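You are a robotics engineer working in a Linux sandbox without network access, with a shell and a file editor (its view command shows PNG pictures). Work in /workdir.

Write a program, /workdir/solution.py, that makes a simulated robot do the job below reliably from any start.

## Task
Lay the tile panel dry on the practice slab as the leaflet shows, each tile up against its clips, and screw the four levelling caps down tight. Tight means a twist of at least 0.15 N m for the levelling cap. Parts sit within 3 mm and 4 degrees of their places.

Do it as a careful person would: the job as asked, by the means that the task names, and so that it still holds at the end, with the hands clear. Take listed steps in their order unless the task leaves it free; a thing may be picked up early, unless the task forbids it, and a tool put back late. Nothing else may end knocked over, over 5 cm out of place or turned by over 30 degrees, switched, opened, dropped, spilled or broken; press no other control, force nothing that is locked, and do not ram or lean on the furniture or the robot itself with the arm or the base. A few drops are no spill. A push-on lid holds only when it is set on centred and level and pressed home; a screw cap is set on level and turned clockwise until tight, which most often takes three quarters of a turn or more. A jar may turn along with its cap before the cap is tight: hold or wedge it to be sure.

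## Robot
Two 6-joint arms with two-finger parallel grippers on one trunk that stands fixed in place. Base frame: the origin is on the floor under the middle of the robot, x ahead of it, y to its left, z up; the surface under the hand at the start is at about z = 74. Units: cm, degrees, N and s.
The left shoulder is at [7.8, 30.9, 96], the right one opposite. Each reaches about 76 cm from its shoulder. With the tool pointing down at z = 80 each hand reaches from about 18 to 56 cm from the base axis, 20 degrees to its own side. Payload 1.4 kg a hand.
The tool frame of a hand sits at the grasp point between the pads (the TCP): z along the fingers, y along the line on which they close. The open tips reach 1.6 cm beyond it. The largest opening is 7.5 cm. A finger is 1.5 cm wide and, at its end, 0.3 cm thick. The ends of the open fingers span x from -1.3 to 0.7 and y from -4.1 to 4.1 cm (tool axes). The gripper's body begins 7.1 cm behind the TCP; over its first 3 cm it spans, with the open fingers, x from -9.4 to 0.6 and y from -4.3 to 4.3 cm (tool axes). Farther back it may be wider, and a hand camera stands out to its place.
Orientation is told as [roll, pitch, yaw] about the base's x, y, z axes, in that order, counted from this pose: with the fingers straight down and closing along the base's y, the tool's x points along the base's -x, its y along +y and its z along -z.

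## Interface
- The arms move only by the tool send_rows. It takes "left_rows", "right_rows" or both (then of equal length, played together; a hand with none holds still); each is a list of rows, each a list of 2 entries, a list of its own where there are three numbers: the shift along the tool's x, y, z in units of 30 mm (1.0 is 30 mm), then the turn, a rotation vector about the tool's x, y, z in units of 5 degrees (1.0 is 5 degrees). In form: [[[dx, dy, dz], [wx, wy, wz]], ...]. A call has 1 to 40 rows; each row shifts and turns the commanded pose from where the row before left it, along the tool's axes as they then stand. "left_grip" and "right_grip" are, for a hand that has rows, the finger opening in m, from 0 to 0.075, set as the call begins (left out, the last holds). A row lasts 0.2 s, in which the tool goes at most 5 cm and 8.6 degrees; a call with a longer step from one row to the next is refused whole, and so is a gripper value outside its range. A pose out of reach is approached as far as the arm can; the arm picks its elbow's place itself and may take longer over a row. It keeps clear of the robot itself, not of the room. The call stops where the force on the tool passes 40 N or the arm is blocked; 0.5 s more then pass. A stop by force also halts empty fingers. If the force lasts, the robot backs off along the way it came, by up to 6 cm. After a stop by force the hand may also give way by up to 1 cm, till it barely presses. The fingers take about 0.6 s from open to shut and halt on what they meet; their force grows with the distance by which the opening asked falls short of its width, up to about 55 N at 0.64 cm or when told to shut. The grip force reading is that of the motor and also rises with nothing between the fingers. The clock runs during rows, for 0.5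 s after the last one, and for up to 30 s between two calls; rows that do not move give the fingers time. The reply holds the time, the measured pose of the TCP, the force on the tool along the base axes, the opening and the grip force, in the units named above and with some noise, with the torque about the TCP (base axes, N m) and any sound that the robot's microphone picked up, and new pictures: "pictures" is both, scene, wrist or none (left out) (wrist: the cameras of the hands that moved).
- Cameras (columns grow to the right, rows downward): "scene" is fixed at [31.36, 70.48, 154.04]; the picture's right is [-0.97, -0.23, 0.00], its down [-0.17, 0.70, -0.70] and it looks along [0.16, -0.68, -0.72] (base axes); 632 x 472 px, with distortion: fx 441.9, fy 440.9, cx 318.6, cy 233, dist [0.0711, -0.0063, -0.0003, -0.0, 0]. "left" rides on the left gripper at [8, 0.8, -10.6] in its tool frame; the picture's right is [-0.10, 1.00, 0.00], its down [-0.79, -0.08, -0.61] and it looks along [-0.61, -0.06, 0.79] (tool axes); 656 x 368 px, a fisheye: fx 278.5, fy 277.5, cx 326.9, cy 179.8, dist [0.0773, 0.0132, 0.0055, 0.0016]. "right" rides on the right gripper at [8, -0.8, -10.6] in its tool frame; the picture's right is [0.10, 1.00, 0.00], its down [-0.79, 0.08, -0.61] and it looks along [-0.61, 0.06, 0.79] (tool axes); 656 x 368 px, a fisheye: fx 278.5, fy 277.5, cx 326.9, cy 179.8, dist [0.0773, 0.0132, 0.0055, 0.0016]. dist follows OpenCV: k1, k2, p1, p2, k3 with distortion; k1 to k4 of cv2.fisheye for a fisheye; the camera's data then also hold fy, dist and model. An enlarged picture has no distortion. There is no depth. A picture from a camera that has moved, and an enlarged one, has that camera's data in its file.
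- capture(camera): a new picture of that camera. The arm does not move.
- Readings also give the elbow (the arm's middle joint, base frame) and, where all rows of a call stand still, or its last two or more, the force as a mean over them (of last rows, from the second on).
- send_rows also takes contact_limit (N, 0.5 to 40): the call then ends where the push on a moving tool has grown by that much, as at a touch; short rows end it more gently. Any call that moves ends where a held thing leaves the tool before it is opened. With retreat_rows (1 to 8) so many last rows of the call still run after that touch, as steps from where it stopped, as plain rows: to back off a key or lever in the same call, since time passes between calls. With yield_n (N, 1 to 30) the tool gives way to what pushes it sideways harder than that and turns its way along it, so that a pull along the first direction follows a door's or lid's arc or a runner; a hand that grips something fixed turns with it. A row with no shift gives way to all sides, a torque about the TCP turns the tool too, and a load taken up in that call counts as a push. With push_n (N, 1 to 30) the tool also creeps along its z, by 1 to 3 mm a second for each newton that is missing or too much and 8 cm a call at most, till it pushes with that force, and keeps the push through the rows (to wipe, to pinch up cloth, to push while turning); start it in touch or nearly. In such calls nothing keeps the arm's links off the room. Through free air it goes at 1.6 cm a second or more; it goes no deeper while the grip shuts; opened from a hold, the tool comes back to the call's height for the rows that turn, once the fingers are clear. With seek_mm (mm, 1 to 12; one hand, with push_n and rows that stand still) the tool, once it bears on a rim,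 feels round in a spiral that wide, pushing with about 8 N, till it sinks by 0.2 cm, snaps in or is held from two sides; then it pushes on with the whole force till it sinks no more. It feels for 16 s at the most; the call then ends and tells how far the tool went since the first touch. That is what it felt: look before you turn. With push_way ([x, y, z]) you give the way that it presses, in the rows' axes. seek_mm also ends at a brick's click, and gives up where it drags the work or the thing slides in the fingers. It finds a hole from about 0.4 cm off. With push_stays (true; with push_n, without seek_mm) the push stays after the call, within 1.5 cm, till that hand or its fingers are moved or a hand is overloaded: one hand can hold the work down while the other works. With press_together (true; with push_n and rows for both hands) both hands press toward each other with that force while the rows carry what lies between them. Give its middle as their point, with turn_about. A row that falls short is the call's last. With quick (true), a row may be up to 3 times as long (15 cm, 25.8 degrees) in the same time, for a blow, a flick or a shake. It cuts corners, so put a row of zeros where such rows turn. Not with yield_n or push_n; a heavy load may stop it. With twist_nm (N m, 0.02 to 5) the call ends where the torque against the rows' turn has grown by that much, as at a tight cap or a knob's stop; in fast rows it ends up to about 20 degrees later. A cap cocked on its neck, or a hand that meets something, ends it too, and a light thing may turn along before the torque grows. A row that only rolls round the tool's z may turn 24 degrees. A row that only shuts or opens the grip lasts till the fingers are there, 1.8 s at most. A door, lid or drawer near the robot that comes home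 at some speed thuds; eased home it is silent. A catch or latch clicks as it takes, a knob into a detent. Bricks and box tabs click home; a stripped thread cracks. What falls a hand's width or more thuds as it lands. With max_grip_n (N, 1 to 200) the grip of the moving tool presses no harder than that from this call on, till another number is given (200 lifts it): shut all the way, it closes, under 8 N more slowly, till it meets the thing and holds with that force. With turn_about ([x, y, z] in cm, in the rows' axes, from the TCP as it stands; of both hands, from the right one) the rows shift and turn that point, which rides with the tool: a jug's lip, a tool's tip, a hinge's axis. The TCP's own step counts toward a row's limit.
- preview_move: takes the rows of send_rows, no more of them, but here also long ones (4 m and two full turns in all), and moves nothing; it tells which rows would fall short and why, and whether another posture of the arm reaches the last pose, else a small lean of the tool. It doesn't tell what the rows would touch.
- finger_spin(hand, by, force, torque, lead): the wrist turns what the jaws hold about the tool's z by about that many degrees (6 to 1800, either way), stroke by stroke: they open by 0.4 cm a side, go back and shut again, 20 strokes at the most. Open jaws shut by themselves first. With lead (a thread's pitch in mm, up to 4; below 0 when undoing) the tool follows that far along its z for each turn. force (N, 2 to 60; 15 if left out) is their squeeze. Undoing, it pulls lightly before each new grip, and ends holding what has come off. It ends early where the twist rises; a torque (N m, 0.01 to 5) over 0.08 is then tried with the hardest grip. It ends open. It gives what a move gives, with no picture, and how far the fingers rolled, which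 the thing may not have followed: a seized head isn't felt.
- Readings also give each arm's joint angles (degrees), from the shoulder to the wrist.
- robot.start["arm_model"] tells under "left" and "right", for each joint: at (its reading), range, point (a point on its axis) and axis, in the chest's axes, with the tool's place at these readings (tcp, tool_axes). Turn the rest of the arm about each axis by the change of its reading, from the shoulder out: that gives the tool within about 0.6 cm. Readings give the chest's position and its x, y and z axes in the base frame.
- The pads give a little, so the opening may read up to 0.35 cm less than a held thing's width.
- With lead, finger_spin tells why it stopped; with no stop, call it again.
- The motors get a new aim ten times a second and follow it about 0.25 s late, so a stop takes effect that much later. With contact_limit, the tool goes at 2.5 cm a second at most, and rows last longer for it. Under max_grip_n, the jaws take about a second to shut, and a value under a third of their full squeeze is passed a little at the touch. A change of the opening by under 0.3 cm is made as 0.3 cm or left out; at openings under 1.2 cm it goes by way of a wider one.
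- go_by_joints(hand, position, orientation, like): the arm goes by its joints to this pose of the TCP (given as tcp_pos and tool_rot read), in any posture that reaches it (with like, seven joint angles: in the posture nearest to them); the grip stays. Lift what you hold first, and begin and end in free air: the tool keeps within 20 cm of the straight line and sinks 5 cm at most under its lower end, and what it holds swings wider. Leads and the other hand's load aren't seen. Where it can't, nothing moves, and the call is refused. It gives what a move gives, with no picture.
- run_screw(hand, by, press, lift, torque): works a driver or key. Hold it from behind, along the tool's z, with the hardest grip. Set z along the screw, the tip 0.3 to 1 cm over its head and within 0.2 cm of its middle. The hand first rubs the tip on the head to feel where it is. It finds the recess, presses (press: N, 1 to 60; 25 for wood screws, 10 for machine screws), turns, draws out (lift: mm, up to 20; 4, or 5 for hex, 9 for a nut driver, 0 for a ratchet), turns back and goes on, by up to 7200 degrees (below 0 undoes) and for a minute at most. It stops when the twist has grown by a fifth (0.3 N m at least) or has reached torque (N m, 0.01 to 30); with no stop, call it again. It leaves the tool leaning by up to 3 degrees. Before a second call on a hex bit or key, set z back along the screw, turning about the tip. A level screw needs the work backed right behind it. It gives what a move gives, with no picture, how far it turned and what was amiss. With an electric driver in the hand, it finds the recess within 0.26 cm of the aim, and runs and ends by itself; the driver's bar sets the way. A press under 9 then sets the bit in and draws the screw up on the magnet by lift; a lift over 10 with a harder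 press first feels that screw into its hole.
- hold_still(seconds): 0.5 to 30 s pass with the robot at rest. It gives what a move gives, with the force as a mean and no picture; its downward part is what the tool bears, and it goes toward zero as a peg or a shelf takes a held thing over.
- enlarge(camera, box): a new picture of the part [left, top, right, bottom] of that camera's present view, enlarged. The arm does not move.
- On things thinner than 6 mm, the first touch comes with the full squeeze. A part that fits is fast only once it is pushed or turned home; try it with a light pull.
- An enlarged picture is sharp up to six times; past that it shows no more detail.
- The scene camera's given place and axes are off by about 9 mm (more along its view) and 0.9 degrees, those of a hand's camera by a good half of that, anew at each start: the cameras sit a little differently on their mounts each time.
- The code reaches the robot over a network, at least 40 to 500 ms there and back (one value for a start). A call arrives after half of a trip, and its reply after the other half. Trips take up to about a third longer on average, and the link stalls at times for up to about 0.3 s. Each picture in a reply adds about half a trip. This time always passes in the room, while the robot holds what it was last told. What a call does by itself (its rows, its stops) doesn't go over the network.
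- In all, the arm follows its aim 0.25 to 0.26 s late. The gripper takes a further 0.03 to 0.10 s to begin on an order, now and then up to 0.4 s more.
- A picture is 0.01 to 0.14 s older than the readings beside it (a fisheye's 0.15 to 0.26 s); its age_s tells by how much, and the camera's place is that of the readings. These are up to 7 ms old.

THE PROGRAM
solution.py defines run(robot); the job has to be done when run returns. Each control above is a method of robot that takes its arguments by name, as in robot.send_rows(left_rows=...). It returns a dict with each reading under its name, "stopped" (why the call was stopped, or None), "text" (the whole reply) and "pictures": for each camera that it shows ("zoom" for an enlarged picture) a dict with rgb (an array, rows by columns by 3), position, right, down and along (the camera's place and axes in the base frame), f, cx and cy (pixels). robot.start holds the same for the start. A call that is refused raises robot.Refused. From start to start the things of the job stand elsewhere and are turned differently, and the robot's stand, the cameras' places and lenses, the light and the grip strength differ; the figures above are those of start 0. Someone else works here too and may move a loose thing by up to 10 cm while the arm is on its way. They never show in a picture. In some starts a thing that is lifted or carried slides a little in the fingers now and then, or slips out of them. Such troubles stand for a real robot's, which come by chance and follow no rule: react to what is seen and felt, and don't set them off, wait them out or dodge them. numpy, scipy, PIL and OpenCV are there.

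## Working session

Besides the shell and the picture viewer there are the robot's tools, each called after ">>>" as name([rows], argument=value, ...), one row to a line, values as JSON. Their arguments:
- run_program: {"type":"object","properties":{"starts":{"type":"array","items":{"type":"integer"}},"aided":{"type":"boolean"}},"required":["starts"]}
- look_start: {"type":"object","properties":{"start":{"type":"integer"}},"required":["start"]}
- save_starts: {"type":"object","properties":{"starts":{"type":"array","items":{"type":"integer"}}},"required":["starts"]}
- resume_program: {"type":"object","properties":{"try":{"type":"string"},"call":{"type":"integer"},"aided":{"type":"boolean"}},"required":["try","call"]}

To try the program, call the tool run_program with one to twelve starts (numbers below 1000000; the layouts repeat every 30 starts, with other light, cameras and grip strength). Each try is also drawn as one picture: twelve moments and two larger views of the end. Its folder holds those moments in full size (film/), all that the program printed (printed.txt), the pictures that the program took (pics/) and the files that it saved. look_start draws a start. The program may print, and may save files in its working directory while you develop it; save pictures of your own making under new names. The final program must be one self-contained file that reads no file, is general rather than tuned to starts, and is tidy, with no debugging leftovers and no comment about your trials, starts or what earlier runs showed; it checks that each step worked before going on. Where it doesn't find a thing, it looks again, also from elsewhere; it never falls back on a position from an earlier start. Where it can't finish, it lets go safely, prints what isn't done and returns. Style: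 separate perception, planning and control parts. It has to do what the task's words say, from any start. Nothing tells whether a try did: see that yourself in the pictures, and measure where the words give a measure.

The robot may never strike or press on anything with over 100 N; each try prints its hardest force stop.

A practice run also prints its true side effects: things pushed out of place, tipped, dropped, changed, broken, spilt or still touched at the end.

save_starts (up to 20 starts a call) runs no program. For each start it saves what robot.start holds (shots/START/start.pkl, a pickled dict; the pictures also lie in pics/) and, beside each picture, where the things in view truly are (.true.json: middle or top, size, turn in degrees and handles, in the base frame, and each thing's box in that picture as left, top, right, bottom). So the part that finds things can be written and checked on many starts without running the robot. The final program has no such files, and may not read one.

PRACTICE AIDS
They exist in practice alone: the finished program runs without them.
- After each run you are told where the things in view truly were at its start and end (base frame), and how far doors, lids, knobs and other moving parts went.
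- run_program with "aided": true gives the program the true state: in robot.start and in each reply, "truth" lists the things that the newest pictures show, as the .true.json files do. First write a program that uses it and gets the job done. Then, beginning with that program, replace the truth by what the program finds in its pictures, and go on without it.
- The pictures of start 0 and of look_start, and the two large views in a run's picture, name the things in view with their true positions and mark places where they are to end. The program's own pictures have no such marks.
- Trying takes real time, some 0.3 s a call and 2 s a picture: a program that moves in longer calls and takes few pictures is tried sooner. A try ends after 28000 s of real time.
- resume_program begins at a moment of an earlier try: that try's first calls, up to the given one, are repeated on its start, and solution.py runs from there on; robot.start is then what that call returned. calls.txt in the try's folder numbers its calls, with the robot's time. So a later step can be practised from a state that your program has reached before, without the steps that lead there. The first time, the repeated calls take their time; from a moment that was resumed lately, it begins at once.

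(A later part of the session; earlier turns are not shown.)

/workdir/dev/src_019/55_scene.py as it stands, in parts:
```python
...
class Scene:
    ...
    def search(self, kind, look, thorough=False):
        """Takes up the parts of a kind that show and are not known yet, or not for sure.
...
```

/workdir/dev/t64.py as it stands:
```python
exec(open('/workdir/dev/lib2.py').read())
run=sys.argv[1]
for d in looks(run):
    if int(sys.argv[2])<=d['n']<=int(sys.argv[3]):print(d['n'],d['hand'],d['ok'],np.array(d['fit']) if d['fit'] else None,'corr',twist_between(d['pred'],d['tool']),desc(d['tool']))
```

```bash
cd /workdir/dev; python3 t64.py 019_start92 365 405; python3 vw.py 019_start92 w 382 385 391 397; cd /workdir/runs; grep -h "seen \[" 019_*/log.txt 018_*/log.txt | tr -d '[]' | awk '{a=$2<0?-$2:$2;b=$3<0?-$3:$3; if($4>0.22||b>0.27||a>0.3)print}' | wc -l; grep -h "seen \[" 019_*/log.txt 018_*/log.txt | wc -l
```

```text
372 right True [1.   0.16] corr [ 0.    0.    0.02  0.03 -0.02 -0.01] [8.4 0.2 6.8] yaw0 t47 r-0
377 left True [0.78 0.23] corr [ 0.03 -0.07  0.09 -0.04 -0.1  -0.05] [ 1.6 32.1  5.7] yaw-1 t44 r-0
382 left False None corr [0. 0. 0. 0. 0. 0.] [ 1.2 32.1  3.6] yaw0 t46 r-0
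385 left True [0.87 0.3 ] corr [-0.45 -0.01 -0.14  0.19  0.14 -0.05] [ 5.6 10.6  4.2] yaw-91 t39 r7
391 left False None corr [0. 0. 0. 0. 0. 0.] [ 5.8 10.6  2.5] yaw-90 t45 r7
397 left True [0.89 0.36] corr [-0.11 -0.12 -0.04  0.14  0.19 -0.03] [ 5.1 10.4  8.3] yaw-90 t45 r7
400 left True [0.91 0.31] corr [-0.01  0.03 -0.06  0.02  0.01 -0.  ] [-0.3 13.2  7.3] yaw-80 t20 r0
404 left True [1.   0.19] corr [-0.06  0.01 -0.04 -0.02  0.09  0.02] [-0.3 11.5  7.1] yaw0 t20 r-0
64
388
```

View /workdir/dev/view/a.png

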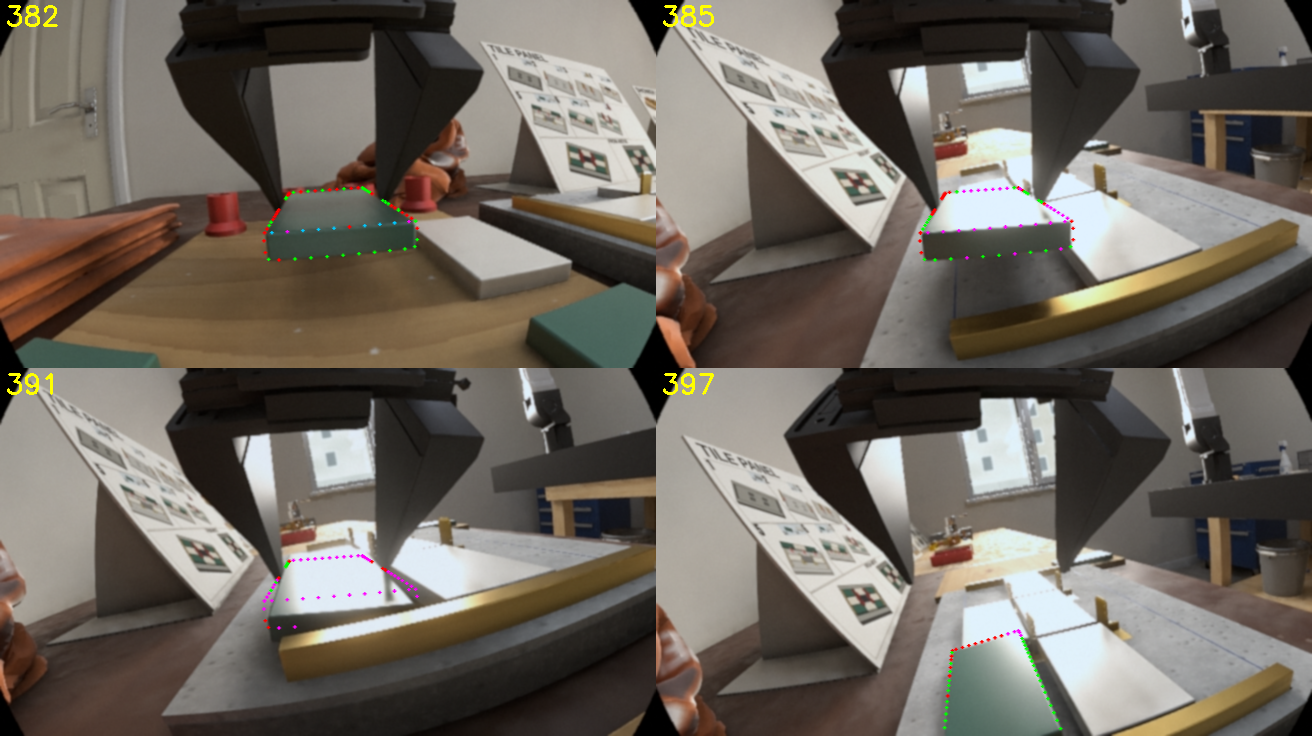

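```bash
cd /workdir/dev; cat > t72.py <<'EOF'
import glob,re,sys,numpy as np
np.set_printoptions(precision=2,suppress=True,linewidth=190)
def v(s):return np.array(list(map(float,s.split())))
rows=[]
for f in sorted(sum((glob.glob(f'/workdir/runs/{b}_*/log.txt') for b in sys.argv[2:]),[])):
    cur=None;name=''
    for l in open(f):
        m=re.match(r'#\d+ (the .*?): (left|right)',l)
        if m:name=m[1]
        m=re.match(r'  #(\d+) put True (.*)',l)
        if m:cur=dict(run=f.split('/')[-2],n=m[1],name=name,put=m[2],sl=[],seen=None,res='retry',hover=None,grip=None);rows.append(cur);continue
        if re.match(r'  #(\d+) put False',l) or l.startswith('--'):cur=None
        if cur is None:continue
        if m:=re.match(r'   hover \[(.*?)\]',l):cur['hover']=v(m[1])[:3]
        if m:=re.match(r'   slide .* miss \[(.*?)\]',l):cur['sl'].append(v(m[1]))
        if m:=re.match(r'   #\d+ grip (\w+) (SLID)?',l):
            if cur['seen'] is None and cur['sl']:cur['grip']=m[1][0]+('S' if m[2] else '')
        if m:=re.match(r'   seen \[(.*?)\]',l):cur['seen']=v(m[1])
        if 'inspect' in l:cur['res']='ok'
        if 'NOT SEATED' in l:cur['res']='BAD'
R=[r for r in rows if sys.argv[1] in r['name'] and r['sl']]
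print(len(R),{k:sum(r['res']==k for r in R) for k in('ok','retry','BAD')})
for r in R:
    z=min(s[2] for s in r['sl'])
    if z<-.3 or r['res']!='ok' or (r['seen'] is not None and r['seen'][2]>.27):print(r['run'][:3],r['run'][9:],r['n'],r['name'][4:].replace('tile in the ','').replace('row at ',''),re.search(r'yaw\S+ t\S+ r\S+',r['put'])[0],'hz',r['hover'][2],'z',np.array([s[2] for s in r['sl']]),'y',r['sl'][-1][1],r['grip'],None if r['seen'] is None else r['seen'][:4],r['res'])
EOF
python3 t72.py tile 017 018 019
```

```text
353 {'ok': 323, 'retry': 29, 'BAD': 1}
017 30 383 black middle y = 0 yaw90 t38 r0 hz 0.15 z [0.24 0.26 0.27 0.27 0.39 0.39 0.39] y 0.06 T [0.03 0.35 0.48 1.25] retry
017 37 548 green near y = 10 yaw-90 t10 r-0 hz 0.21 z [0.1  0.11] y -0.19 TS [-0.06 -0.54  0.06  1.43] retry
017 40 395 green far y = -10 yaw90 t48 r-7 hz -0.16 z [0.1 0. ] y 0.12 T [-0.07  0.56  0.04 -0.04] retry
017 40 456 green near y = -10 yaw-90 t37 r14 hz -0.18 z [-0.05 -0.05] y 0.59 T [0.25 0.59 0.   0.22] retry
017 40 467 green near y = -10 yaw-90 t37 r14 hz 0.27 z [-0.02  0.  ] y 0.49 T [ 0.18  0.45 -0.02  0.11] retry
017 40 478 green near y = -10 yaw-90 t37 r14 hz -0.02 z [-0.02 -0.02] y 0.45 T [0.15 0.44 0.01 0.24] retry
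017 49 273 black middle y = 0 yaw89 t10 r-0 hz -0.04 z [0.02 0.   0.02 0.06 0.58 0.66 0.68 0.7 ] y 0.12 T [ 0.12  0.5   0.73 -0.96] retry
018 60 224 black middle y = 0 yaw91 t36 r0 hz 0.08 z [0.05 0.06 0.07 0.06 0.33 0.42] y 0.0 T [0.12 0.27 0.52 1.16] retry
018 69 265 white middle y = -10 yaw90 t46 r0 hz -0.39 z [0.05 0.05] y 0.25 T [ 0.07  0.71  0.07 -0.17] retry
018 69 277 white middle y = -10 yaw90 t46 r0 hz 0.07 z [0.03 0.03 0.05 0.07 0.46] y 0.35 T [-0.05  0.7   0.47  1.12] retry
018 69 292 white middle y = -10 yaw90 t45 r-0 hz 0.22 z [0.07 0.05] y 0.24 T [ 0.05  0.69  0.12 -0.35] retry
018 73 251 black middle y = 0 yaw90 t31 r-0 hz 0.15 z [0.03 0.01 0.04 0.08 0.31 0.35 0.38] y 0.05 T [0.1  0.28 0.49 0.96] retry
018 75 258 white middle y = -10 yaw90 t38 r0 hz 0.23 z [0.08 0.07] y 0.25 T [-0.03  0.54  0.04  0.  ] retry
018 75 270 white middle y = -10 yaw90 t38 r0 hz 0.6 z [0.03 0.05] y 0.3 T [-0.09  0.48  0.07  0.04] retry
018 75 282 white middle y = -10 yaw90 t38 r0 hz 0.35 z [-0.    0.05] y 0.35 T [-0.04  0.49  0.06  0.08] retry
018 75 367 green far y = -10 yaw90 t45 r-7 hz -0.03 z [0.02 0.11] y 0.13 T [ 0.02  0.59  0.03 -0.02] retry
018 77 266 white middle y = -10 yaw90 t45 r-0 hz 0.12 z [0.09 0.09] y 0.15 T [ 0.13  0.66  0.11 -0.37] retry
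018 77 278 white middle y = -10 yaw90 t45 r-0 hz 0.08 z [0.08 0.09 0.09 0.09 0.73] y -0.06 T [ 0.16  0.06  0.88 -0.95] retry
018 77 293 white middle y = -10 yaw90 t45 r-0 hz -0.22 z [0.12 0.08] y 0.21 T [ 0.08  0.68  0.12 -0.55] retry
018 81 255 white middle y = -10 yaw-90 t30 r-0 hz 0.04 z [-0.01 -0.02 -0.01 -0.02  0.65  0.67  0.65  0.7 ] y -0.05 T [ 0.13 -0.44  0.85 -0.72] retry
018 81 273 white middle y = -10 yaw-90 t30 r-0 hz -0.43 z [0.05 0.03 0.06 0.12 0.67 0.69 0.68 0.7 ] y -0.09 T [ 0.19 -0.32  0.83 -1.37] retry
018 81 291 white middle y = -10 yaw-90 t30 r-0 hz 0.04 z [0.07 0.07 0.07 0.13 0.69 0.73 0.7  0.71] y -0.11 TS [ 0.1  -0.31  0.84 -1.42] retry
018 81 328 white middle y = -10 yaw-90 t30 r-0 hz 0.38 z [0.05 0.07 0.04 0.06 0.64 0.7  0.79] y -0.08 TS [ 0.22 -0.31  0.86 -1.09] retry
018 81 345 white middle y = -10 yaw-90 t29 r-0 hz -0.27 z [0.05 0.05 0.05 0.1  0.76 0.8  0.82 0.87] y -0.17 T [ 0.22 -0.3   0.92 -0.25] retry
019 102 281 white middle y = -10 yaw-90 t30 r6 hz 0.8 z [-0.05 -0.06 -0.07 -0.03  0.5   0.55  0.57  0.59] y -0.08 T [ 0.01 -0.33  0.77 -1.7 ] retry
019 102 301 white middle y = -10 yaw-90 t32 r6 hz -0.37 z [-0.08 -0.08 -0.01 -0.01  0.53  0.56  0.59] y -0.07 T [ 0.03 -0.23  0.79 -1.31] retry
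019 106 216 white middle y = -10 yaw90 t-1 r-0 hz 0.1 z [0.01 0.02 0.03 0.03 0.43 0.47 0.54 0.57] y -0.02 T [-0.16 -0.23  0.69 -2.14] retry
019 117 330 green far y = -10 yaw90 t8 r0 hz 0.16 z [0.02 0.12] y 0.21 T [-0.08  0.49  0.11 -0.93] retry
019 117 341 green far y = -10 yaw90 t6 r0 hz 0.04 z [0.06 0.1 ] y 0.31 T [-0.13  0.47  0.07 -1.55] retry
019 117 556 green near y = -10 yaw-90 t12 r1 hz -0.1 z [0.18 0.2  0.16] y -0.01 T [ 0.03  0.12  0.28 -1.55] ok
019 92 385 green far y = 10 yaw-90 t45 r7 hz -0.76 z [-0.68  0.29] y -0.24 F [ 0.01 -0.25  0.35  0.62] BAD
```

```bash
cd /workdir/runs; awk '/#281 put/{c=1} c&&n++<48' 019_start102/log.txt | cut -c1-160; awk '/#216 put/{c=1} c&&n++<28' 019_start106/log.txt | cut -c1-160
```

```text
  #281 put True [ -0.2 -10.    2. ] yaw-90 t30 r6 0.5 [-0.  1.  0.]
   hover [ 0.29 -0.44  0.8  -0.72 -1.11 -0.2 ]
   level 2.3 rise -0.14 [-0.17 -0.15 -0.16 -0.12 -0.15 -0.44]
   level 1.1 rise -0.12 [-0.09 -0.13 -0.13 -0.14  0.08 -0.1 ]
   level -0.2 rise 0.04 [-0.01 -0.15  0.01 -0.27 -0.02  0.08]
   slide [-0.   0.8 -1.2] miss [ 0.06 -0.34 -0.05] [-0.94 -0.17 -0.39]
   slide [-0.   1.5 -1.2] miss [ 0.1  -0.28 -0.06] [-0.92 -0.3  -0.52]
   slide [-0.   2.2 -1.2] miss [ 0.14 -0.21 -0.07] [-0.91 -0.32 -0.48]
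   slide [-0.   2.9 -1.2] miss [ 0.2  -0.11 -0.03] [-0.92 -0.35 -0.37]
   slide [-0.   0.8 -1.2] miss [ 0.06 -0.23  0.5 ] [-2.19  0.17 -0.59]
   slide [-0.   1.5 -1.2] miss [ 0.11 -0.18  0.55] [-1.9   0.29 -0.51]
   slide [-0.   2.2 -1.2] miss [ 0.11 -0.1   0.57] [-1.62  0.31 -0.42]
   slide [-0.   2.9 -1.2] miss [ 0.16 -0.08  0.59] [-1.54  0.21 -0.43]
   #294 grip True  [ 0.    0.    0.01  0.11 -0.05 -0.06] True
   seen [ 0.01 -0.33  0.77 -1.7   0.39 -0.65]
   far off [ 0.35 -0.29  1.08 -0.28 -1.75 -0.3 ]
   #301 grip True  [ 0.01  0.01 -0.01  0.02  1.69 -0.09] True
  #301 put True [-0.2 -9.9  2. ] yaw-90 t32 r6 0.5 [-0.  1.  0.]
   hover [ 0.27  0.3  -0.37  1.35  0.23  0.56]
   level 2.3 rise -0.35 [-0.16 -0.08 -0.38  0.23  0.27 -0.36]
   level 1.1 rise -0.03 [-0.13 -0.11 -0.04  0.02  0.29 -0.37]
   level -0.2 rise -0.00 [ 0.03 -0.09 -0.02 -0.15  0.08 -0.16]
   slide [-0.   0.8 -1.2] miss [ 0.03 -0.32 -0.08] [-0.86 -0.19 -0.66]
   slide [-0.   1.5 -1.2] miss [ 0.07 -0.29 -0.08] [-0.84 -0.19 -0.18]
   slide [-0.   2.2 -1.2] miss [ 0.12 -0.18 -0.01] [-0.9  -0.13  0.32]
   slide [-0.   2.9 -1.2] miss [ 0.13 -0.14 -0.01] [-0.87 -0.09  0.48]
   slide [-0.   0.8 -1.2] miss [ 0.06 -0.21  0.53] [-2.06  0.24 -0.29]
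   slide [-0.   1.5 -1.2] miss [ 0.11 -0.16  0.56] [-1.76  0.36 -0.34]
   slide [-0.   2.2 -1.2] miss [ 0.14 -0.07  0.59] [-1.47  0.28 -0.23]
   #313 grip True  [-0.   -0.02 -0.01  0.19  0.08  0.15] True
   seen [ 0.03 -0.23  0.79 -1.31  0.33 -0.56]
   #318 grip True  [ 0.01  0.01  0.02 -0.08 -0.13 -0.02] True
  #318 put True [-0.2 -9.9  2. ] yaw-90 t32 r6 0.5 [-0.  1.  0.]
   hover [-0.2   0.3  -0.83 -0.15  1.24  0.46]
   level 2.3 rise 0.43 [-0.14  0.23  0.36 -0.27  0.98  0.41]
   level 1.1 rise -0.03 [ 0.02  0.03 -0.07 -0.39  0.2  -0.19]
   level -0.2 rise 0.13 [ 0.03  0.    0.08 -0.56  0.05  0.02]
   slide [-0.   0.8 -1.2] miss [ 0.19 -0.04  0.02] [-0.48 -0.08  0.06]
   slide [-0.   0.8 -1.2] miss [ 0.15  0.25 -0.01] [-0.47 -0.05  0.19]
   #325 grip True  [-0.12  0.01  0.06 -0.    0.52 -0.21] True
   seen [ 0.18  0.03  0.03  0.05 -0.01  0.37]
   #331 inspect None [0.99] [ 0.08  0.04  0.03 -0.27 -0.    0.72] sd [0.01 0.06 0.06 0.26 0.42 0.14] True True
#331 review the edge trim at y = -16
   #335 inspect -80 [0.96] [0.08 0.1  0.07 0.01 0.07 0.02] sd [0.01 0.02 0.03 0.28 0.12 0.12] True True
   #338 inspect 0 [0.96 0.85] [ 0.06  0.02  0.03  0.09  0.03 -0.03] sd [0.03 0.01 0.03 0.33 0.12 0.07] True True
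-- #338 t 602 real 677 cpu 62
   #341 hover credit 0.94 [-10.54  32.02  -0.62] True
#341 the white tile in the middle row at y = 10: left [-10.5  32.    0.5] yaw-0 t-1 r-0 cost 0.0 lean 1
  #216 put True [  0.  -10.5   1.8] yaw90 t-1 r-0 0.0 [0. 1. 0.]
   hover [-0.09  0.02  0.1   0.23  0.18 -0.05]
   level 2.3 rise 0.24 [-0.   -0.07  0.22 -0.15  0.17  0.19]
   level 1.1 rise 0.08 [-0.03 -0.05  0.05 -0.23  0.21  0.25]
   level -0.2 rise 0.15 [-0.18 -0.13  0.08 -0.5   0.62  0.2 ]
   slide [ 0.   0.8 -1.2] miss [-0.21 -0.38  0.01] [-0.64  0.8   0.08]
   slide [ 0.   1.5 -1.2] miss [-0.23 -0.32  0.02] [-0.6   0.8   0.07]
   slide [ 0.   2.2 -1.2] miss [-0.21 -0.27  0.03] [-0.59  0.79  0.11]
   slide [ 0.   2.9 -1.2] miss [-0.24 -0.22  0.03] [-0.59  0.79  0.18]
   slide [ 0.   0.8 -1.2] miss [-0.23 -0.25  0.43] [-2.19 -0.33  0.49]
   slide [ 0.   1.5 -1.2] miss [-0.24 -0.16  0.47] [-1.85 -0.23  0.62]
   slide [ 0.   2.2 -1.2] miss [-0.23 -0.1   0.54] [-1.56 -0.43  0.55]
   slide [ 0.   2.9 -1.2] miss [-0.22 -0.02  0.57] [-1.26 -0.54  0.5 ]
   #229 grip True  [-0.05 -0.   -0.    0.09  0.72 -0.11] True
   seen [-0.16 -0.23  0.69 -2.14 -0.52  0.44]
   #234 grip True  [ 0.04  0.02  0.04  0.03 -1.    0.23] True
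  #234 put True [  0.  -10.5   1.8] yaw90 t-1 r-0 0.0 [0. 1. 0.]
   hover [ 0.28  0.37 -0.29  1.43 -0.92  0.01]
   level 2.3 rise 0.28 [ 0.13  0.09  0.25  0.2  -0.37  0.05]
   level 1.1 rise 0.01 [-0.1  -0.06  0.   -0.03 -0.06  0.09]
   level -0.2 rise -0.00 [-0.03  0.02 -0.01 -0.03 -0.09  0.09]
   slide [ 0.   0.8 -1.2] miss [ 0.05  0.18 -0.03] [-0.22 -0.07  0.04]
   slide [ 0.   0.8 -1.2] miss [0.05 0.21 0.  ] [ 0.11 -0.34  0.17]
   #241 grip True  [ 0.07 -0.02 -0.1   0.15  0.33 -0.19] True
   seen [ 0.1   0.06  0.08 -0.21 -0.44  0.29]
   #247 inspect None [0.95] [ 0.06  0.2  -0.03 -1.28 -0.04  0.15] sd [0.01 0.03 0.08 0.45 0.68 0.14] True False
   #251 inspect -80 [0.95 0.92] [ 0.06  0.08  0.01 -0.    0.03  0.2 ] sd [0.01 0.02 0.04 0.26 0.3  0.1 ] True True
#251 review the edge trim at y = -16
```

```bash
cd /workdir/dev; python3 t72.py trim 017 018 019; python3 t72.py clip 017 018 019;  python3 t72.py cap 017 018 019 | head -20
```

```text
94 {'ok': 72, 'retry': 22, 'BAD': 0}
017 30 77 edge trim at y = 16 yaw-0 t20 r-2 hz -0.09 z [-0.26 -0.24 -0.14] y 0.67 T None retry
017 30 87 edge trim at y = 16 yaw-0 t20 r-2 hz -0.06 z [-0.27 -0.19 -0.17 -0.17] y 1.14 T None retry
017 30 98 edge trim at y = 16 yaw-0 t20 r-2 hz -0.06 z [-0.25 -0.26 -0.15 -0.14] y 1.09 T None retry
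017 30 131 edge trim at y = 16 yaw-0 t20 r-2 hz -0.17 z [-0.28 -0.27 -0.13] y 0.75 T None retry
017 30 141 edge trim at y = 16 yaw-0 t20 r-2 hz -0.03 z [-0.27 -0.26 -0.11] y 0.71 T None retry
017 30 151 edge trim at y = 16 yaw-0 t20 r-2 hz -0.18 z [-0.3  -0.23 -0.2  -0.18] y 1.13 T None retry
017 30 181 edge trim at y = 16 yaw-0 t20 r-2 hz -0.41 z [-0.25 -0.16 -0.12 -0.13] y 1.19 T None retry
017 30 192 edge trim at y = 16 yaw-0 t20 r-2 hz 0.04 z [-0.22 -0.2  -0.21 -0.19] y 1.21 T None retry
017 30 203 edge trim at y = 16 yaw-0 t20 r-2 hz 0.06 z [-0.17 -0.21 -0.16] y 0.77 T None retry
017 39 54 edge trim at y = 16 yaw-0 t30 r3 hz 0.01 z [-0.16  0.29  0.42  0.17] y -0.2 T None retry
017 39 65 edge trim at y = 16 yaw-0 t30 r4 hz 0.03 z [-0.17  0.36  0.48  0.22] y -0.25 T None retry
017 48 108 edge trim at y = -16 yaw0 t10 r-2 hz 0.25 z [0.13 0.21 0.31 0.29] y 0.66 T [-0.47  0.59  0.34  0.73] retry
018 66 85 edge trim at y = 16 yaw-0 t26 r4 hz -0.06 z [-0.39 -0.34 -0.31] y -0.89 T None retry
018 66 95 edge trim at y = 16 yaw-0 t26 r4 hz 0.15 z [-0.58 -0.39 -0.27 -0.21] y -1.07 T None retry
018 66 106 edge trim at y = 16 yaw-0 t26 r4 hz 0.04 z [-0.71 -0.44 -0.35 -0.34] y -0.92 T None retry
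018 66 135 edge trim at y = 16 yaw-0 t20 r4 hz 0.19 z [-0.24 -0.2  -0.16 -0.12] y -0.2 T [ 0.45 -0.03 -0.07  0.97] retry
018 66 148 edge trim at y = 16 yaw-0 t20 r4 hz 0.04 z [-0.14 -0.06 -0.05 -0.01] y -0.16 T [ 0.64 -0.1  -0.04 -0.1 ] retry
018 66 161 edge trim at y = 16 yaw-0 t20 r4 hz 0.07 z [-0.21 -0.06 -0.12 -0.1 ] y -0.18 T [ 0.59 -0.1  -0.09  0.23] retry
019 106 54 edge trim at y = 16 yaw-0 t30 r3 hz 0.5 z [-0.06 -0.02  0.18  0.12] y -0.12 T None retry
019 113 73 edge trim at y = 16 yaw0 t21 r3 hz 0.05 z [-0.05 -0.02  0.01  0.01] y -0.08 T [ 0.45 -0.01  0.17  0.45] retry
019 113 86 edge trim at y = 16 yaw0 t21 r3 hz -0.17 z [-0.06 -0.03 -0.   -0.05] y -0.12 T [0.44 0.   0.1  0.56] retry
019 113 99 edge trim at y = 16 yaw0 t21 r3 hz -0.04 z [-0.08 -0.02 -0.04 -0.06] y -0.08 T [ 0.43 -0.    0.1   0.45] retry
145 {'ok': 144, 'retry': 0, 'BAD': 1}
017 34 145 clip at x = 3, y = -5 yaw89 t16 r-6 hz -0.11 z [-0.02] y -0.1 T [ 0.03 -0.01 -0.02 -0.31] BAD
143 {'ok': 143, 'retry': 0, 'BAD': 0}
017 30 821 cap at x = -3, y = -5 yaw-50 t39 r0 hz -0.06 z [-0.31] y 0.25 None None ok
017 32 724 cap at x = 3, y = -5 yaw-65 t47 r0 hz 0.51 z [-0.42] y 0.23 None None ok
017 32 745 cap at x = -3, y = -5 yaw-65 t38 r0 hz 0.56 z [-0.38] y 0.19 None None ok
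017 32 766 cap at x = 3, y = 5 yaw-50 t39 r0 hz -0.51 z [-0.34] y 0.25 None None ok
017 32 788 cap at x = -3, y = 5 yaw-50 t47 r-0 hz -0.16 z [-0.38] y 0.2 None None ok
017 49 591 cap at x = 3, y = -5 yaw-65 t39 r-0 hz -0.23 z [-0.37] y 0.3 None None ok
017 50 524 cap at x = 3, y = -5 yaw-65 t39 r-0 hz 0.34 z [-0.34] y 0.31 None None ok
018 73 666 cap at x = 3, y = -5 yaw-50 t30 r-0 hz 0.27 z [-0.32] y 0.2 None None ok
018 73 725 cap at x = -3, y = -5 yaw-50 t58 r0 hz -0.14 z [-0.44] y 0.25 None None ok
018 75 618 cap at x = 3, y = -5 yaw-50 t38 r-0 hz -0.52 z [-0.32] y 0.26 None None ok
018 75 661 cap at x = -3, y = -5 yaw-50 t39 r0 hz -0.24 z [-0.34] y 0.22 None None ok
018 77 618 cap at x = 3, y = -5 yaw-65 t57 r0 hz -1.4 z [-0.43] y 0.25 None None ok
018 82 550 cap at x = 3, y = -5 yaw-65 t39 r-0 hz 0.04 z [-0.37] y 0.29 None None ok
018 82 593 cap at x = 3, y = 5 yaw-50 t39 r-0 hz 0.04 z [-0.31] y 0.22 None None ok
018 82 615 cap at x = -3, y = 5 yaw-50 t39 r-0 hz -0.25 z [-0.31] y 0.23 None None ok
019 102 625 cap at x = 3, y = -5 yaw-50 t47 r-0 hz 0.06 z [-0.33] y 0.23 None None ok
019 105 600 cap at x = 3, y = -5 yaw-50 t38 r-0 hz -0.59 z [-0.37] y 0.24 None None ok
019 105 642 cap at x = -3, y = -5 yaw-50 t39 r0 hz -0.16 z [-0.33] y 0.19 None None ok
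019 114 567 cap at x = -3, y = -5 yaw-50 t58 r0 hz -0.37 z [-0.43] y 0.2 None None ok
```

```bash
cd /workdir/runs; awk '/#73 put/{c=1} c&&n++<70' <(sed -n '1,200p' 019_start113/log.txt) | cut -c1-150 | grep -v "level\|hover \["; sed -n 1,26p 019_start113/log.txt | cut -c1-150
```

```text
  #73 put True [-0.1 15.9  2. ] yaw0 t21 r3 0.0 [ 1. -1.  0.]
   slide [ 0.8 -0.  -1.2] miss [ 0.19 -0.15 -0.05] [-0.11 -0.12 -0.31]
   slide [ 0.8 -0.  -1.2] miss [ 0.27 -0.17 -0.02] [-0.47 -0.05 -0.19]
   slide [ 0.8 -0.8 -1.2] miss [ 0.26 -0.01  0.01] [ 0.36 -0.32 -0.17]
   slide [ 0.8 -0.8 -1.2] miss [ 0.28 -0.08  0.01] [ 0.62 -0.23 -0.03]
   #81 grip True  [-0.26  0.02 -0.09 -0.06 -0.94 -0.1 ] True
   seen [ 0.45 -0.01  0.17  0.45 -1.09  0.03]
   #86 grip True  [ 0.31 -0.02  0.09  0.03  1.18  0.02] True
  #86 put True [-0.1 15.9  2. ] yaw0 t21 r3 0.0 [ 1. -1.  0.]
   slide [ 0.8 -0.  -1.2] miss [ 0.23 -0.16 -0.06] [ 0.1  -0.01 -0.29]
   slide [ 0.8 -0.  -1.2] miss [ 0.25 -0.18 -0.03] [-0.25 -0.15 -0.18]
   slide [ 0.8 -0.8 -1.2] miss [ 0.24 -0.01 -0.  ] [ 0.46 -0.38 -0.07]
   slide [ 0.8 -0.8 -1.2] miss [ 0.22 -0.12 -0.05] [ 0.52 -0.35  0.01]
   #94 grip True  [-0.27  0.03 -0.04 -0.04 -1.3   0.03] True
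   seen [ 0.44  0.    0.1   0.56 -1.58 -0.02]
   #99 grip True  [ 0.3  -0.03  0.04  0.04  1.46 -0.05] True
  #99 put True [-0.1 15.9  2. ] yaw0 t21 r3 0.0 [ 1. -1.  0.]
   slide [ 0.8 -0.  -1.2] miss [-0.06 -0.13 -0.08] [ 0.23 -0.03 -0.31]
   slide [ 0.8 -0.  -1.2] miss [ 0.21 -0.19 -0.02] [-0.2  -0.2  -0.19]
   slide [ 0.8 -0.8 -1.2] miss [ 0.2   0.01 -0.04] [ 0.66 -0.27 -0.14]
   slide [ 0.8 -0.8 -1.2] miss [ 0.21 -0.08 -0.06] [ 0.46 -0.33  0.03]
   #107 grip True  [-0.29  0.03 -0.04 -0.04 -1.38  0.03] True
   seen [ 0.43 -0.    0.1   0.45 -1.63 -0.03]
   #112 grip True  [ 0.3  -0.02  0.12  0.03  0.91  0.06] True
  #112 put False [-2.9 -1.5  2.4] yaw0 t20 r-0 2.0 [0. 0. 0.]
-- #118 t 214 real 262 cpu 31
   #122 hover credit 0.90 [-2.93 -1.51  0.61] True
#122 the edge trim at y = 16: left [-3.2 -1.5  2.1] yaw0 t20 r0 cost 0.0 lean 0
   at 0 [ 0.02 -0.03  0.17 -0.15 -0.02 -0.04]
   width 0.88 1.0
   #127 grip True  [-0.   -0.   -0.01 -0.02  0.04 -0.06] True
   #130 grip True  [ 0.01 -0.   -0.02  0.01  0.15  0.01] True
  #130 put True [-0.2 15.9  2. ] yaw-0 t20 r3 0.0 [ 1. -1.  0.]
   slide [ 0.8 -0.  -1.2] miss [ 0.17 -0.07 -0.01] [ 0.1   0.03 -0.23]
   slide [ 0.8 -0.  -1.2] miss [ 0.19 -0.05  0.08] [-0.02  0.27 -0.07]
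   slide [ 0.8 -0.8 -1.2] miss [ 0.21 -0.03  0.  ] [ 0.18 -0.13  0.07]
   slide [ 0.8 -0.8 -1.2] miss [ 0.2  -0.07 -0.  ] [ 0.58 -0.21  0.08]
   #138 grip True  [ 0.04  0.01  0.09  0.02 -0.28  0.18] True
   seen [ 0.18 -0.   -0.09  0.65 -0.42 -0.08]
   #144 inspect None [0.99] [ 0.12 -0.03  0.08 -0.04  0.74 -0.09] sd [0.21 0.02 0.18 1.31 1.36 0.09] True False
   #148 inspect -80 [0.99 0.84] [ 0.07  0.01  0.01  0.02 -0.05 -0.2 ] sd [0.01 0.01 0.03 0.34 0.22 0.11] True True
-- #148 t 254 real 303 cpu 33
   #153 hover credit 0.95 [  8.18 -28.39  -0.34] True
#153 the edge trim at y = -16: right [  7.8 -28.7   1. ] yaw83 t29 r-12 cost 1.8 lean 0
   at 0 [-0.04  0.09 -0.04 -0.08  0.17  0.06]
   width 0.88 1.0
   #158 grip True  [-0.04  0.   -0.1  -0.14 -0.22 -0.06] True
   #161 grip True  [ 0.01  0.    0.   -0.01  0.01 -0.03] True
  #161 put True [ -0.2 -15.9   1.7] yaw-0 t30 r-3 0.0 [1. 1. 0.]
   slide [ 0.8  0.  -1.2] miss [0.11 0.15 0.09] [ 0.02 -0.42  0.04]
   slide [ 0.8  0.  -1.2] miss [0.09 0.12 0.11] [ 0.    0.29 -0.03]
   slide [ 0.8  0.8 -1.2] miss [ 0.08  0.08 -0.02] [-0.3  -0.09  0.07]
-- #43 t 90 real 128 cpu 24
   #46 hover credit 0.95 [  3.84 -38.74  -0.31] True
#46 the edge trim at y = 16: right [  3.5 -38.9   1. ] yaw94 t10 r-12 cost 3.7 lean 0
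   at 0 [ 0.02  0.01  0.11  0.12 -0.15 -0.09]
   width 0.89 1.0
   #51 grip True  [ 0.07 -0.01 -0.01  0.34  0.02 -0.1 ] False
   #54 grip True  [-0.01  0.05  0.05 -0.82 -0.25  0.16] True
  #54 put False [-8.5 -7.6  2.2] yaw90 t10 r-0 2.0 [0. 0. 0.]
   hover [-0.11 -0.02 -0.01  0.16  0.49 -0.25]
   level 0.9 rise -0.06 [-0.03 -0.06 -0.06 -0.02  0.22  0.06]
   level -0.2 rise 0.05 [ 0.11  0.02  0.04  0.07 -0.02  0.07]
-- #60 t 122 real 168 cpu 27
   #65 hover credit 0.92 [-8.35 -7.77  0.72] True
#65 the edge trim at y = 16: left [-8.3 -7.5  2.2] yaw-90 t20 r-0 cost 0.2 lean 0
   at 0 [-0.   -0.09  0.15 -0.15 -0.19 -0.11]
   width 0.88 1.0
   #70 grip True  [-0.    0.01 -0.   -0.    0.04  0.05] True
   #73 grip True  [ 0.1  -0.01  0.03  0.05  0.36  0.08] True
  #73 put True [-0.1 15.9  2. ] yaw0 t21 r3 0.0 [ 1. -1.  0.]
   hover [-0.03 -0.01  0.05 -0.1   0.41 -0.11]
   level 0.9 rise 0.33 [ 0.15  0.1   0.3   0.06 -0.24  0.23]
   level -0.2 rise 0.05 [-0.01 -0.09  0.02 -0.12 -0.26  0.05]
   slide [ 0.8 -0.  -1.2] miss [ 0.19 -0.15 -0.05] [-0.11 -0.12 -0.31]
   slide [ 0.8 -0.  -1.2] miss [ 0.27 -0.17 -0.02] [-0.47 -0.05 -0.19]
   slide [ 0.8 -0.8 -1.2] miss [ 0.26 -0.01  0.01] [ 0.36 -0.32 -0.17]
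   slide [ 0.8 -0.8 -1.2] miss [ 0.28 -0.08  0.01] [ 0.62 -0.23 -0.03]
```

```bash
cd /workdir/dev; cat >> t72.py <<'EOF'
import collections
print(collections.Counter((len(r['sl']),r['res']) for r in R))
EOF
python3 t72.py "middle row" 017 018 019 | tail -1; python3 t72.py "r row" 017 018 019 | tail -1; python3 t72.py "trim" 017 018 019 | tail -1;  python3 t72.py "clip" 017 018 019 | tail -1; cd ../runs;  awk '/#800 STOPPED/{c=1} c&&n++<14' 019_start105/log.txt | cut -c1-150; sed -n 415,428p 019_start105/log.txt | cut -c1-150; sed -n 445,500p 019_start99/log.txt | cut -c1-170
```

```text
Counter({(2, 'ok'): 99, (8, 'retry'): 7, (2, 'retry'): 7, (7, 'retry'): 4, (3, 'ok'): 3, (4, 'ok'): 3, (5, 'retry'): 2, (6, 'ok'): 1, (6, 'retry'): 1, (5, 'ok'): 1, (7, 'ok'): 1})
Counter({(2, 'ok'): 209, (2, 'retry'): 8, (3, 'ok'): 6, (2, 'BAD'): 1})
Counter({(4, 'ok'): 72, (4, 'retry'): 17, (3, 'retry'): 5})
Counter({(1, 'ok'): 139, (2, 'ok'): 4, (1, 'BAD'): 1, (3, 'ok'): 1})
#800 STOPPED in screw: out of reach
   #805 inspect None [0.94] [-0.05  0.04  0.07 -0.02 -0.06 -0.08] sd [0.04 0.04 0.03 0.24 0.25 1.5 ] True True
-- #805 t 1612 real 2016 cpu 111
#805 tighten the cap at x = 3, y = -5: right 100 [ 2.6 -5.7  4. ] yaw80 t46 r0 cost 2.1 h 1.23
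   #812 h 1.23 twist 0.08 Mz 0.13 w 2.57 [ 0.06 -0.02 -0.33  0.07  0.28  0.35]
   #815 h 1.15 twist 0.08 Mz 0.10 w 2.54 [ 0.09  0.02 -0.19  0.04  0.2   0.66]
   #817 h 1.07 twist 0.08 Mz 0.10 w 2.55 [ 0.06  0.   -0.21  0.23  0.34  0.23]
   #819 h 0.98 twist 0.08 Mz 0.10 w 2.58 [ 0.06  0.02 -0.22  0.06  0.08  0.57]
   #822 h 0.90 twist 0.08 Mz 0.12 w 2.56 [ 0.05  0.01 -0.22  0.37  0.15  0.67]
   #824 h 0.82 twist 0.08 Mz 0.13 w 2.54 [-0.02  0.06 -0.2   0.34  0.31  0.53]
   #826 h 0.73 twist 0.08 Mz 0.12 w 2.57 [-0.04  0.03 -0.2   0.23 -0.07  0.21]
   #829 h 0.65 twist 0.08 Mz 0.10 w 2.58 [ 0.03  0.04 -0.19  0.16  0.13  0.31]
   #831 h 0.57 twist 0.08 Mz 0.08 w 2.55 [ 0.06  0.02 -0.19  0.12  0.02  0.66]
   #833 h 0.48 twist 0.08 Mz 0.09 w 2.54 [-0.06  0.06 -0.28  0.06  0.55  0.74]
-- #764 t 1441 real 1765 cpu 109
#764 tighten the cap at x = 3, y = 5: left 130 [2.2 4.8 4. ] yaw40 t46 r0 cost 1.7 h 1.23
   #771 h 1.23 twist 0.08 Mz 0.11 w 2.58 [ 0.05  0.11 -0.19  0.41  0.4   1.21]
   #774 h 1.12 twist 0.08 Mz 0.13 w 2.56 [ 0.06  0.16 -0.1   0.39  0.15  0.77]
   #776 h 1.01 twist 0.08 Mz 0.10 w 2.53 [ 0.07  0.1  -0.08  0.48  0.07  0.77]
   #778 h 0.90 twist 0.08 Mz 0.10 w 2.56 [ 0.08  0.13 -0.01  0.51  0.13  0.8 ]
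   #781 h 0.79 twist 0.08 Mz 0.08 w 2.58 [ 0.05  0.17 -0.09  0.45  0.14  1.06]
   #783 h 0.68 twist 0.08 Mz 0.12 w 2.55 [ 0.04  0.08 -0.06  0.33 -0.07  0.4 ]
   #785 h 0.58 twist 0.08 Mz 0.09 w 2.54 [ 0.08  0.07 -0.04  0.28  0.07  0.7 ]
   #788 h 0.47 twist 0.08 Mz 0.09 w 2.56 [ 0.05  0.08 -0.15  0.25  0.23  1.02]
   #790 h 0.36 twist 0.08 Mz 0.11 w 2.58 [ 0.07  0.1  -0.06  0.3  -0.16  0.84]
   #792 h 0.25 twist 0.08 Mz 0.11 w 2.55 [ 0.01  0.08 -0.09  0.51  0.06  0.38]
   #796 h 0.14 twist 0.08 met after 4.3 stopped in row 5 (left hand): the torque grew by the amount 
   #798 h 0.14 twist 0.21 Mz 0.14 w 2.58 [ 0.03 -0.02  0.08 -0.14  0.11  0.4 ]
   #836 inspect -80 [0.96] [ 0.04  0.01  0.05  0.04  0.06 -0.13] sd [0.02 0.01 0.04 0.28 0.24 0.1 ] True True
   #839 inspect 0 [0.96 0.75] [ 0.04 -0.06  0.07  0.15  0.11 -0.06] sd [0.03 0.01 0.04 0.34 0.29 0.09] True True
#839 review the green tile in the far row at y = -10
   #842 inspect -80 [0.94] [-0.   -0.02 -0.01 -0.02  0.01 -0.86] sd [0.01 0.02 0.05 0.24 0.28 0.15] True True
#842 review the green tile in the near row at y = -10
   #845 inspect -80 [0.87] [-0.18 -0.03  0.17 -1.19 -0.5   2.35] sd [0.02 0.03 0.08 0.57 1.14 0.12] True False
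   #848 inspect 0 [0.75 0.89] [-0.19 -0.06  0.13 -0.24 -0.25  2.28] sd [0.01 0.01 0.03 0.29 0.31 0.15] True True
#848 review the white tile in the far row at y = 0
   #851 inspect -80 [0.94] [0.1  0.01 0.05 0.15 0.01 0.19] sd [0.02 0.03 0.05 0.23 0.28 0.25] True True
#851 review the white tile in the near row at y = 0
   #854 inspect -80 [0.94] [-0.29  0.    0.01  0.08  0.    2.81] sd [0.01 0.02 0.05 0.25 0.27 0.17] False True
#854 loosen the cap at x = -3, y = 5
   #860 h 0.14 twist 0.84 Mz -0.10 w 2.52 [-0.02  0.04  0.03 -0.26 -0.03 -1.  ]
#864 loosen the cap at x = -3, y = -5
   #870 h 0.21 twist 0.84 Mz -0.05 w 2.52 [ 0.03 -0.02 -0.09  0.14  0.05 -1.21]
  #874 push 0.51 ('left', '[-9.5  0.   1.9] yaw-0 t27 r0', np.float64(0.6))
   at 0 [ 0.03  0.03  0.12 -0.24 -0.02  0.14]
   pushed 1.0 [-0.1   0.18 -0.1   0.49  0.32  0.18]
   #886 inspect None [0.92] [-0.04 -0.04  0.02 -0.   -0.18  0.15] sd [0.04 0.01 0.03 0.24 0.2  0.31] True True
#886 review the green tile in the far row at y = 10
   #889 inspect -80 [0.98] [ 0.14 -0.01  0.06 -0.08 -0.07 -0.25] sd [0.03 0.04 0.04 0.17 0.25 0.27] True True
#889 review the green tile in the near row at y = 10
   #892 inspect -80 [0.99] [-0.05  0.04  0.06  0.11 -0.06 -1.24] sd [0.01 0.02 0.04 0.21 0.27 0.13] True True
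#892 review the edge trim at y = 16
   #895 inspect -80 [0.93] [ 0.05  0.05  0.04  0.04 -0.03 -0.18] sd [0.01 0.02 0.03 0.28 0.15 0.11] True True
   #898 inspect 0 [0.93 0.9 ] [ 0.06 -0.    0.02  0.09 -0.05 -0.18] sd [0.02 0.01 0.03 0.33 0.2  0.09] True True
-- #898 t 1901 real 2324 cpu 129
#898 review the green tile in the far row at y = 10
   #901 inspect -80 [0.98] [ 0.13 -0.02  0.04 -0.08 -0.02 -0.3 ] sd [0.02 0.04 0.04 0.17 0.25 0.26] True True
#901 review the green tile in the near row at y = 10
   #904 inspect -80 [0.99] [-0.05  0.03  0.05  0.12 -0.07 -1.26] sd [0.01 0.02 0.04 0.21 0.27 0.13] True True
#904 review the white tile in the far row at y = 0
   #909 inspect -80 [0.92] [0.09 0.01 0.05 0.16 0.01 0.27] sd [0.02 0.03 0.05 0.24 0.28 0.25] True True
#909 review the white tile in the near row at y = 0
   #912 inspect -80 [0.99] [ 0.01  0.05 -0.03 -0.07 -0.02  0.23] sd [0.01 0.03 0.05 0.26 0.28 0.16] True True
#912 review the green tile in the far row at y = -10
   #915 inspect -80 [0.97] [ 0.03  0.    0.   -0.03  0.   -0.7 ] sd [0.01 0.02 0.05 0.23 0.28 0.15] True True
#915 review the green tile in the near row at y = -10
   #918 inspect -80 [0.91] [-0.14 -0.06  0.16 -1.1  -0.5   1.91] sd [0.02 0.03 0.08 0.58 1.15 0.13] True False
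   #921 inspect 0 [0.79 0.88] [-0.15 -0.08  0.12 -0.28 -0.25  1.89] sd [0.01 0.01 0.03 0.29 0.31 0.15] True True
  #921 push 0.30 ('right', '[-9.3 -9.4  1.9] yaw-0 t27 r0', np.float64(0.7))
   at 0 [-0.02 -0.02  0.05 -0.02 -0.13  0.1 ]
   pushed 1.0 [-0.14 -0.06 -0.19 -0.13  0.44  0.05]
   #931 inspect None [0.66] [ 0.01 -0.08  0.04 -0.01 -0.25  0.53] sd [0.07 0.03 0.05 0.26 0.22 0.43] True True
   #934 inspect -80 [0.66 0.98] [ 0.03 -0.06  0.06 -0.08 -0.3   0.38] sd [0.01 0.02 0.03 0.25 0.28 0.12] True True
-- #934 t 1954 real 2373 cpu 131
#934 tighten the cap at x = -3, y = 5: right 180 [-2.6  5.1  4.2] yaw130 t10 r0 cost 1.0 h 0.14
   #941 h 0.14 twist 0.08 Mz 0.24 w 2.54 [ 0.01 -0.11 -0.15 -0.21 -0.2   0.97]
   #945 h -0.01 twist 0.08 met after 1.7 stopped in row 5 (right hand): the torque grew by the amount
   #948 h -0.01 twist 0.21 met after 5.6 stopped in row 15 (right hand): the torque grew by the amoun
   #954 inspect None [0.92] [-0.06 -0.01  0.17  0.03 -0.05  0.05] sd [0.03 0.04 0.07 0.24 0.23 1.51] True True
-- #954 t 2009 real 2452 cpu 132
#954 tighten the cap at x = -3, y = -5: right 180 [-2.7 -5.2  4.2] yaw120 t-0 r0 cost 0.9 h 0.21
   #962 h 0.21 twist 0.08 met after 174.9 stopped in row 11 (right hand): the torque grew by the amoun
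   #965 h 0.07 twist 0.21 met after 0.6 stopped in row 7 (right hand): the torque grew by the amount
   #971 inspect None [0.97] [-0.06 -0.06  0.26  0.06 -0.   -0.11] sd [0.03 0.03 0.09 0.24 0.23 1.5 ] True True
```

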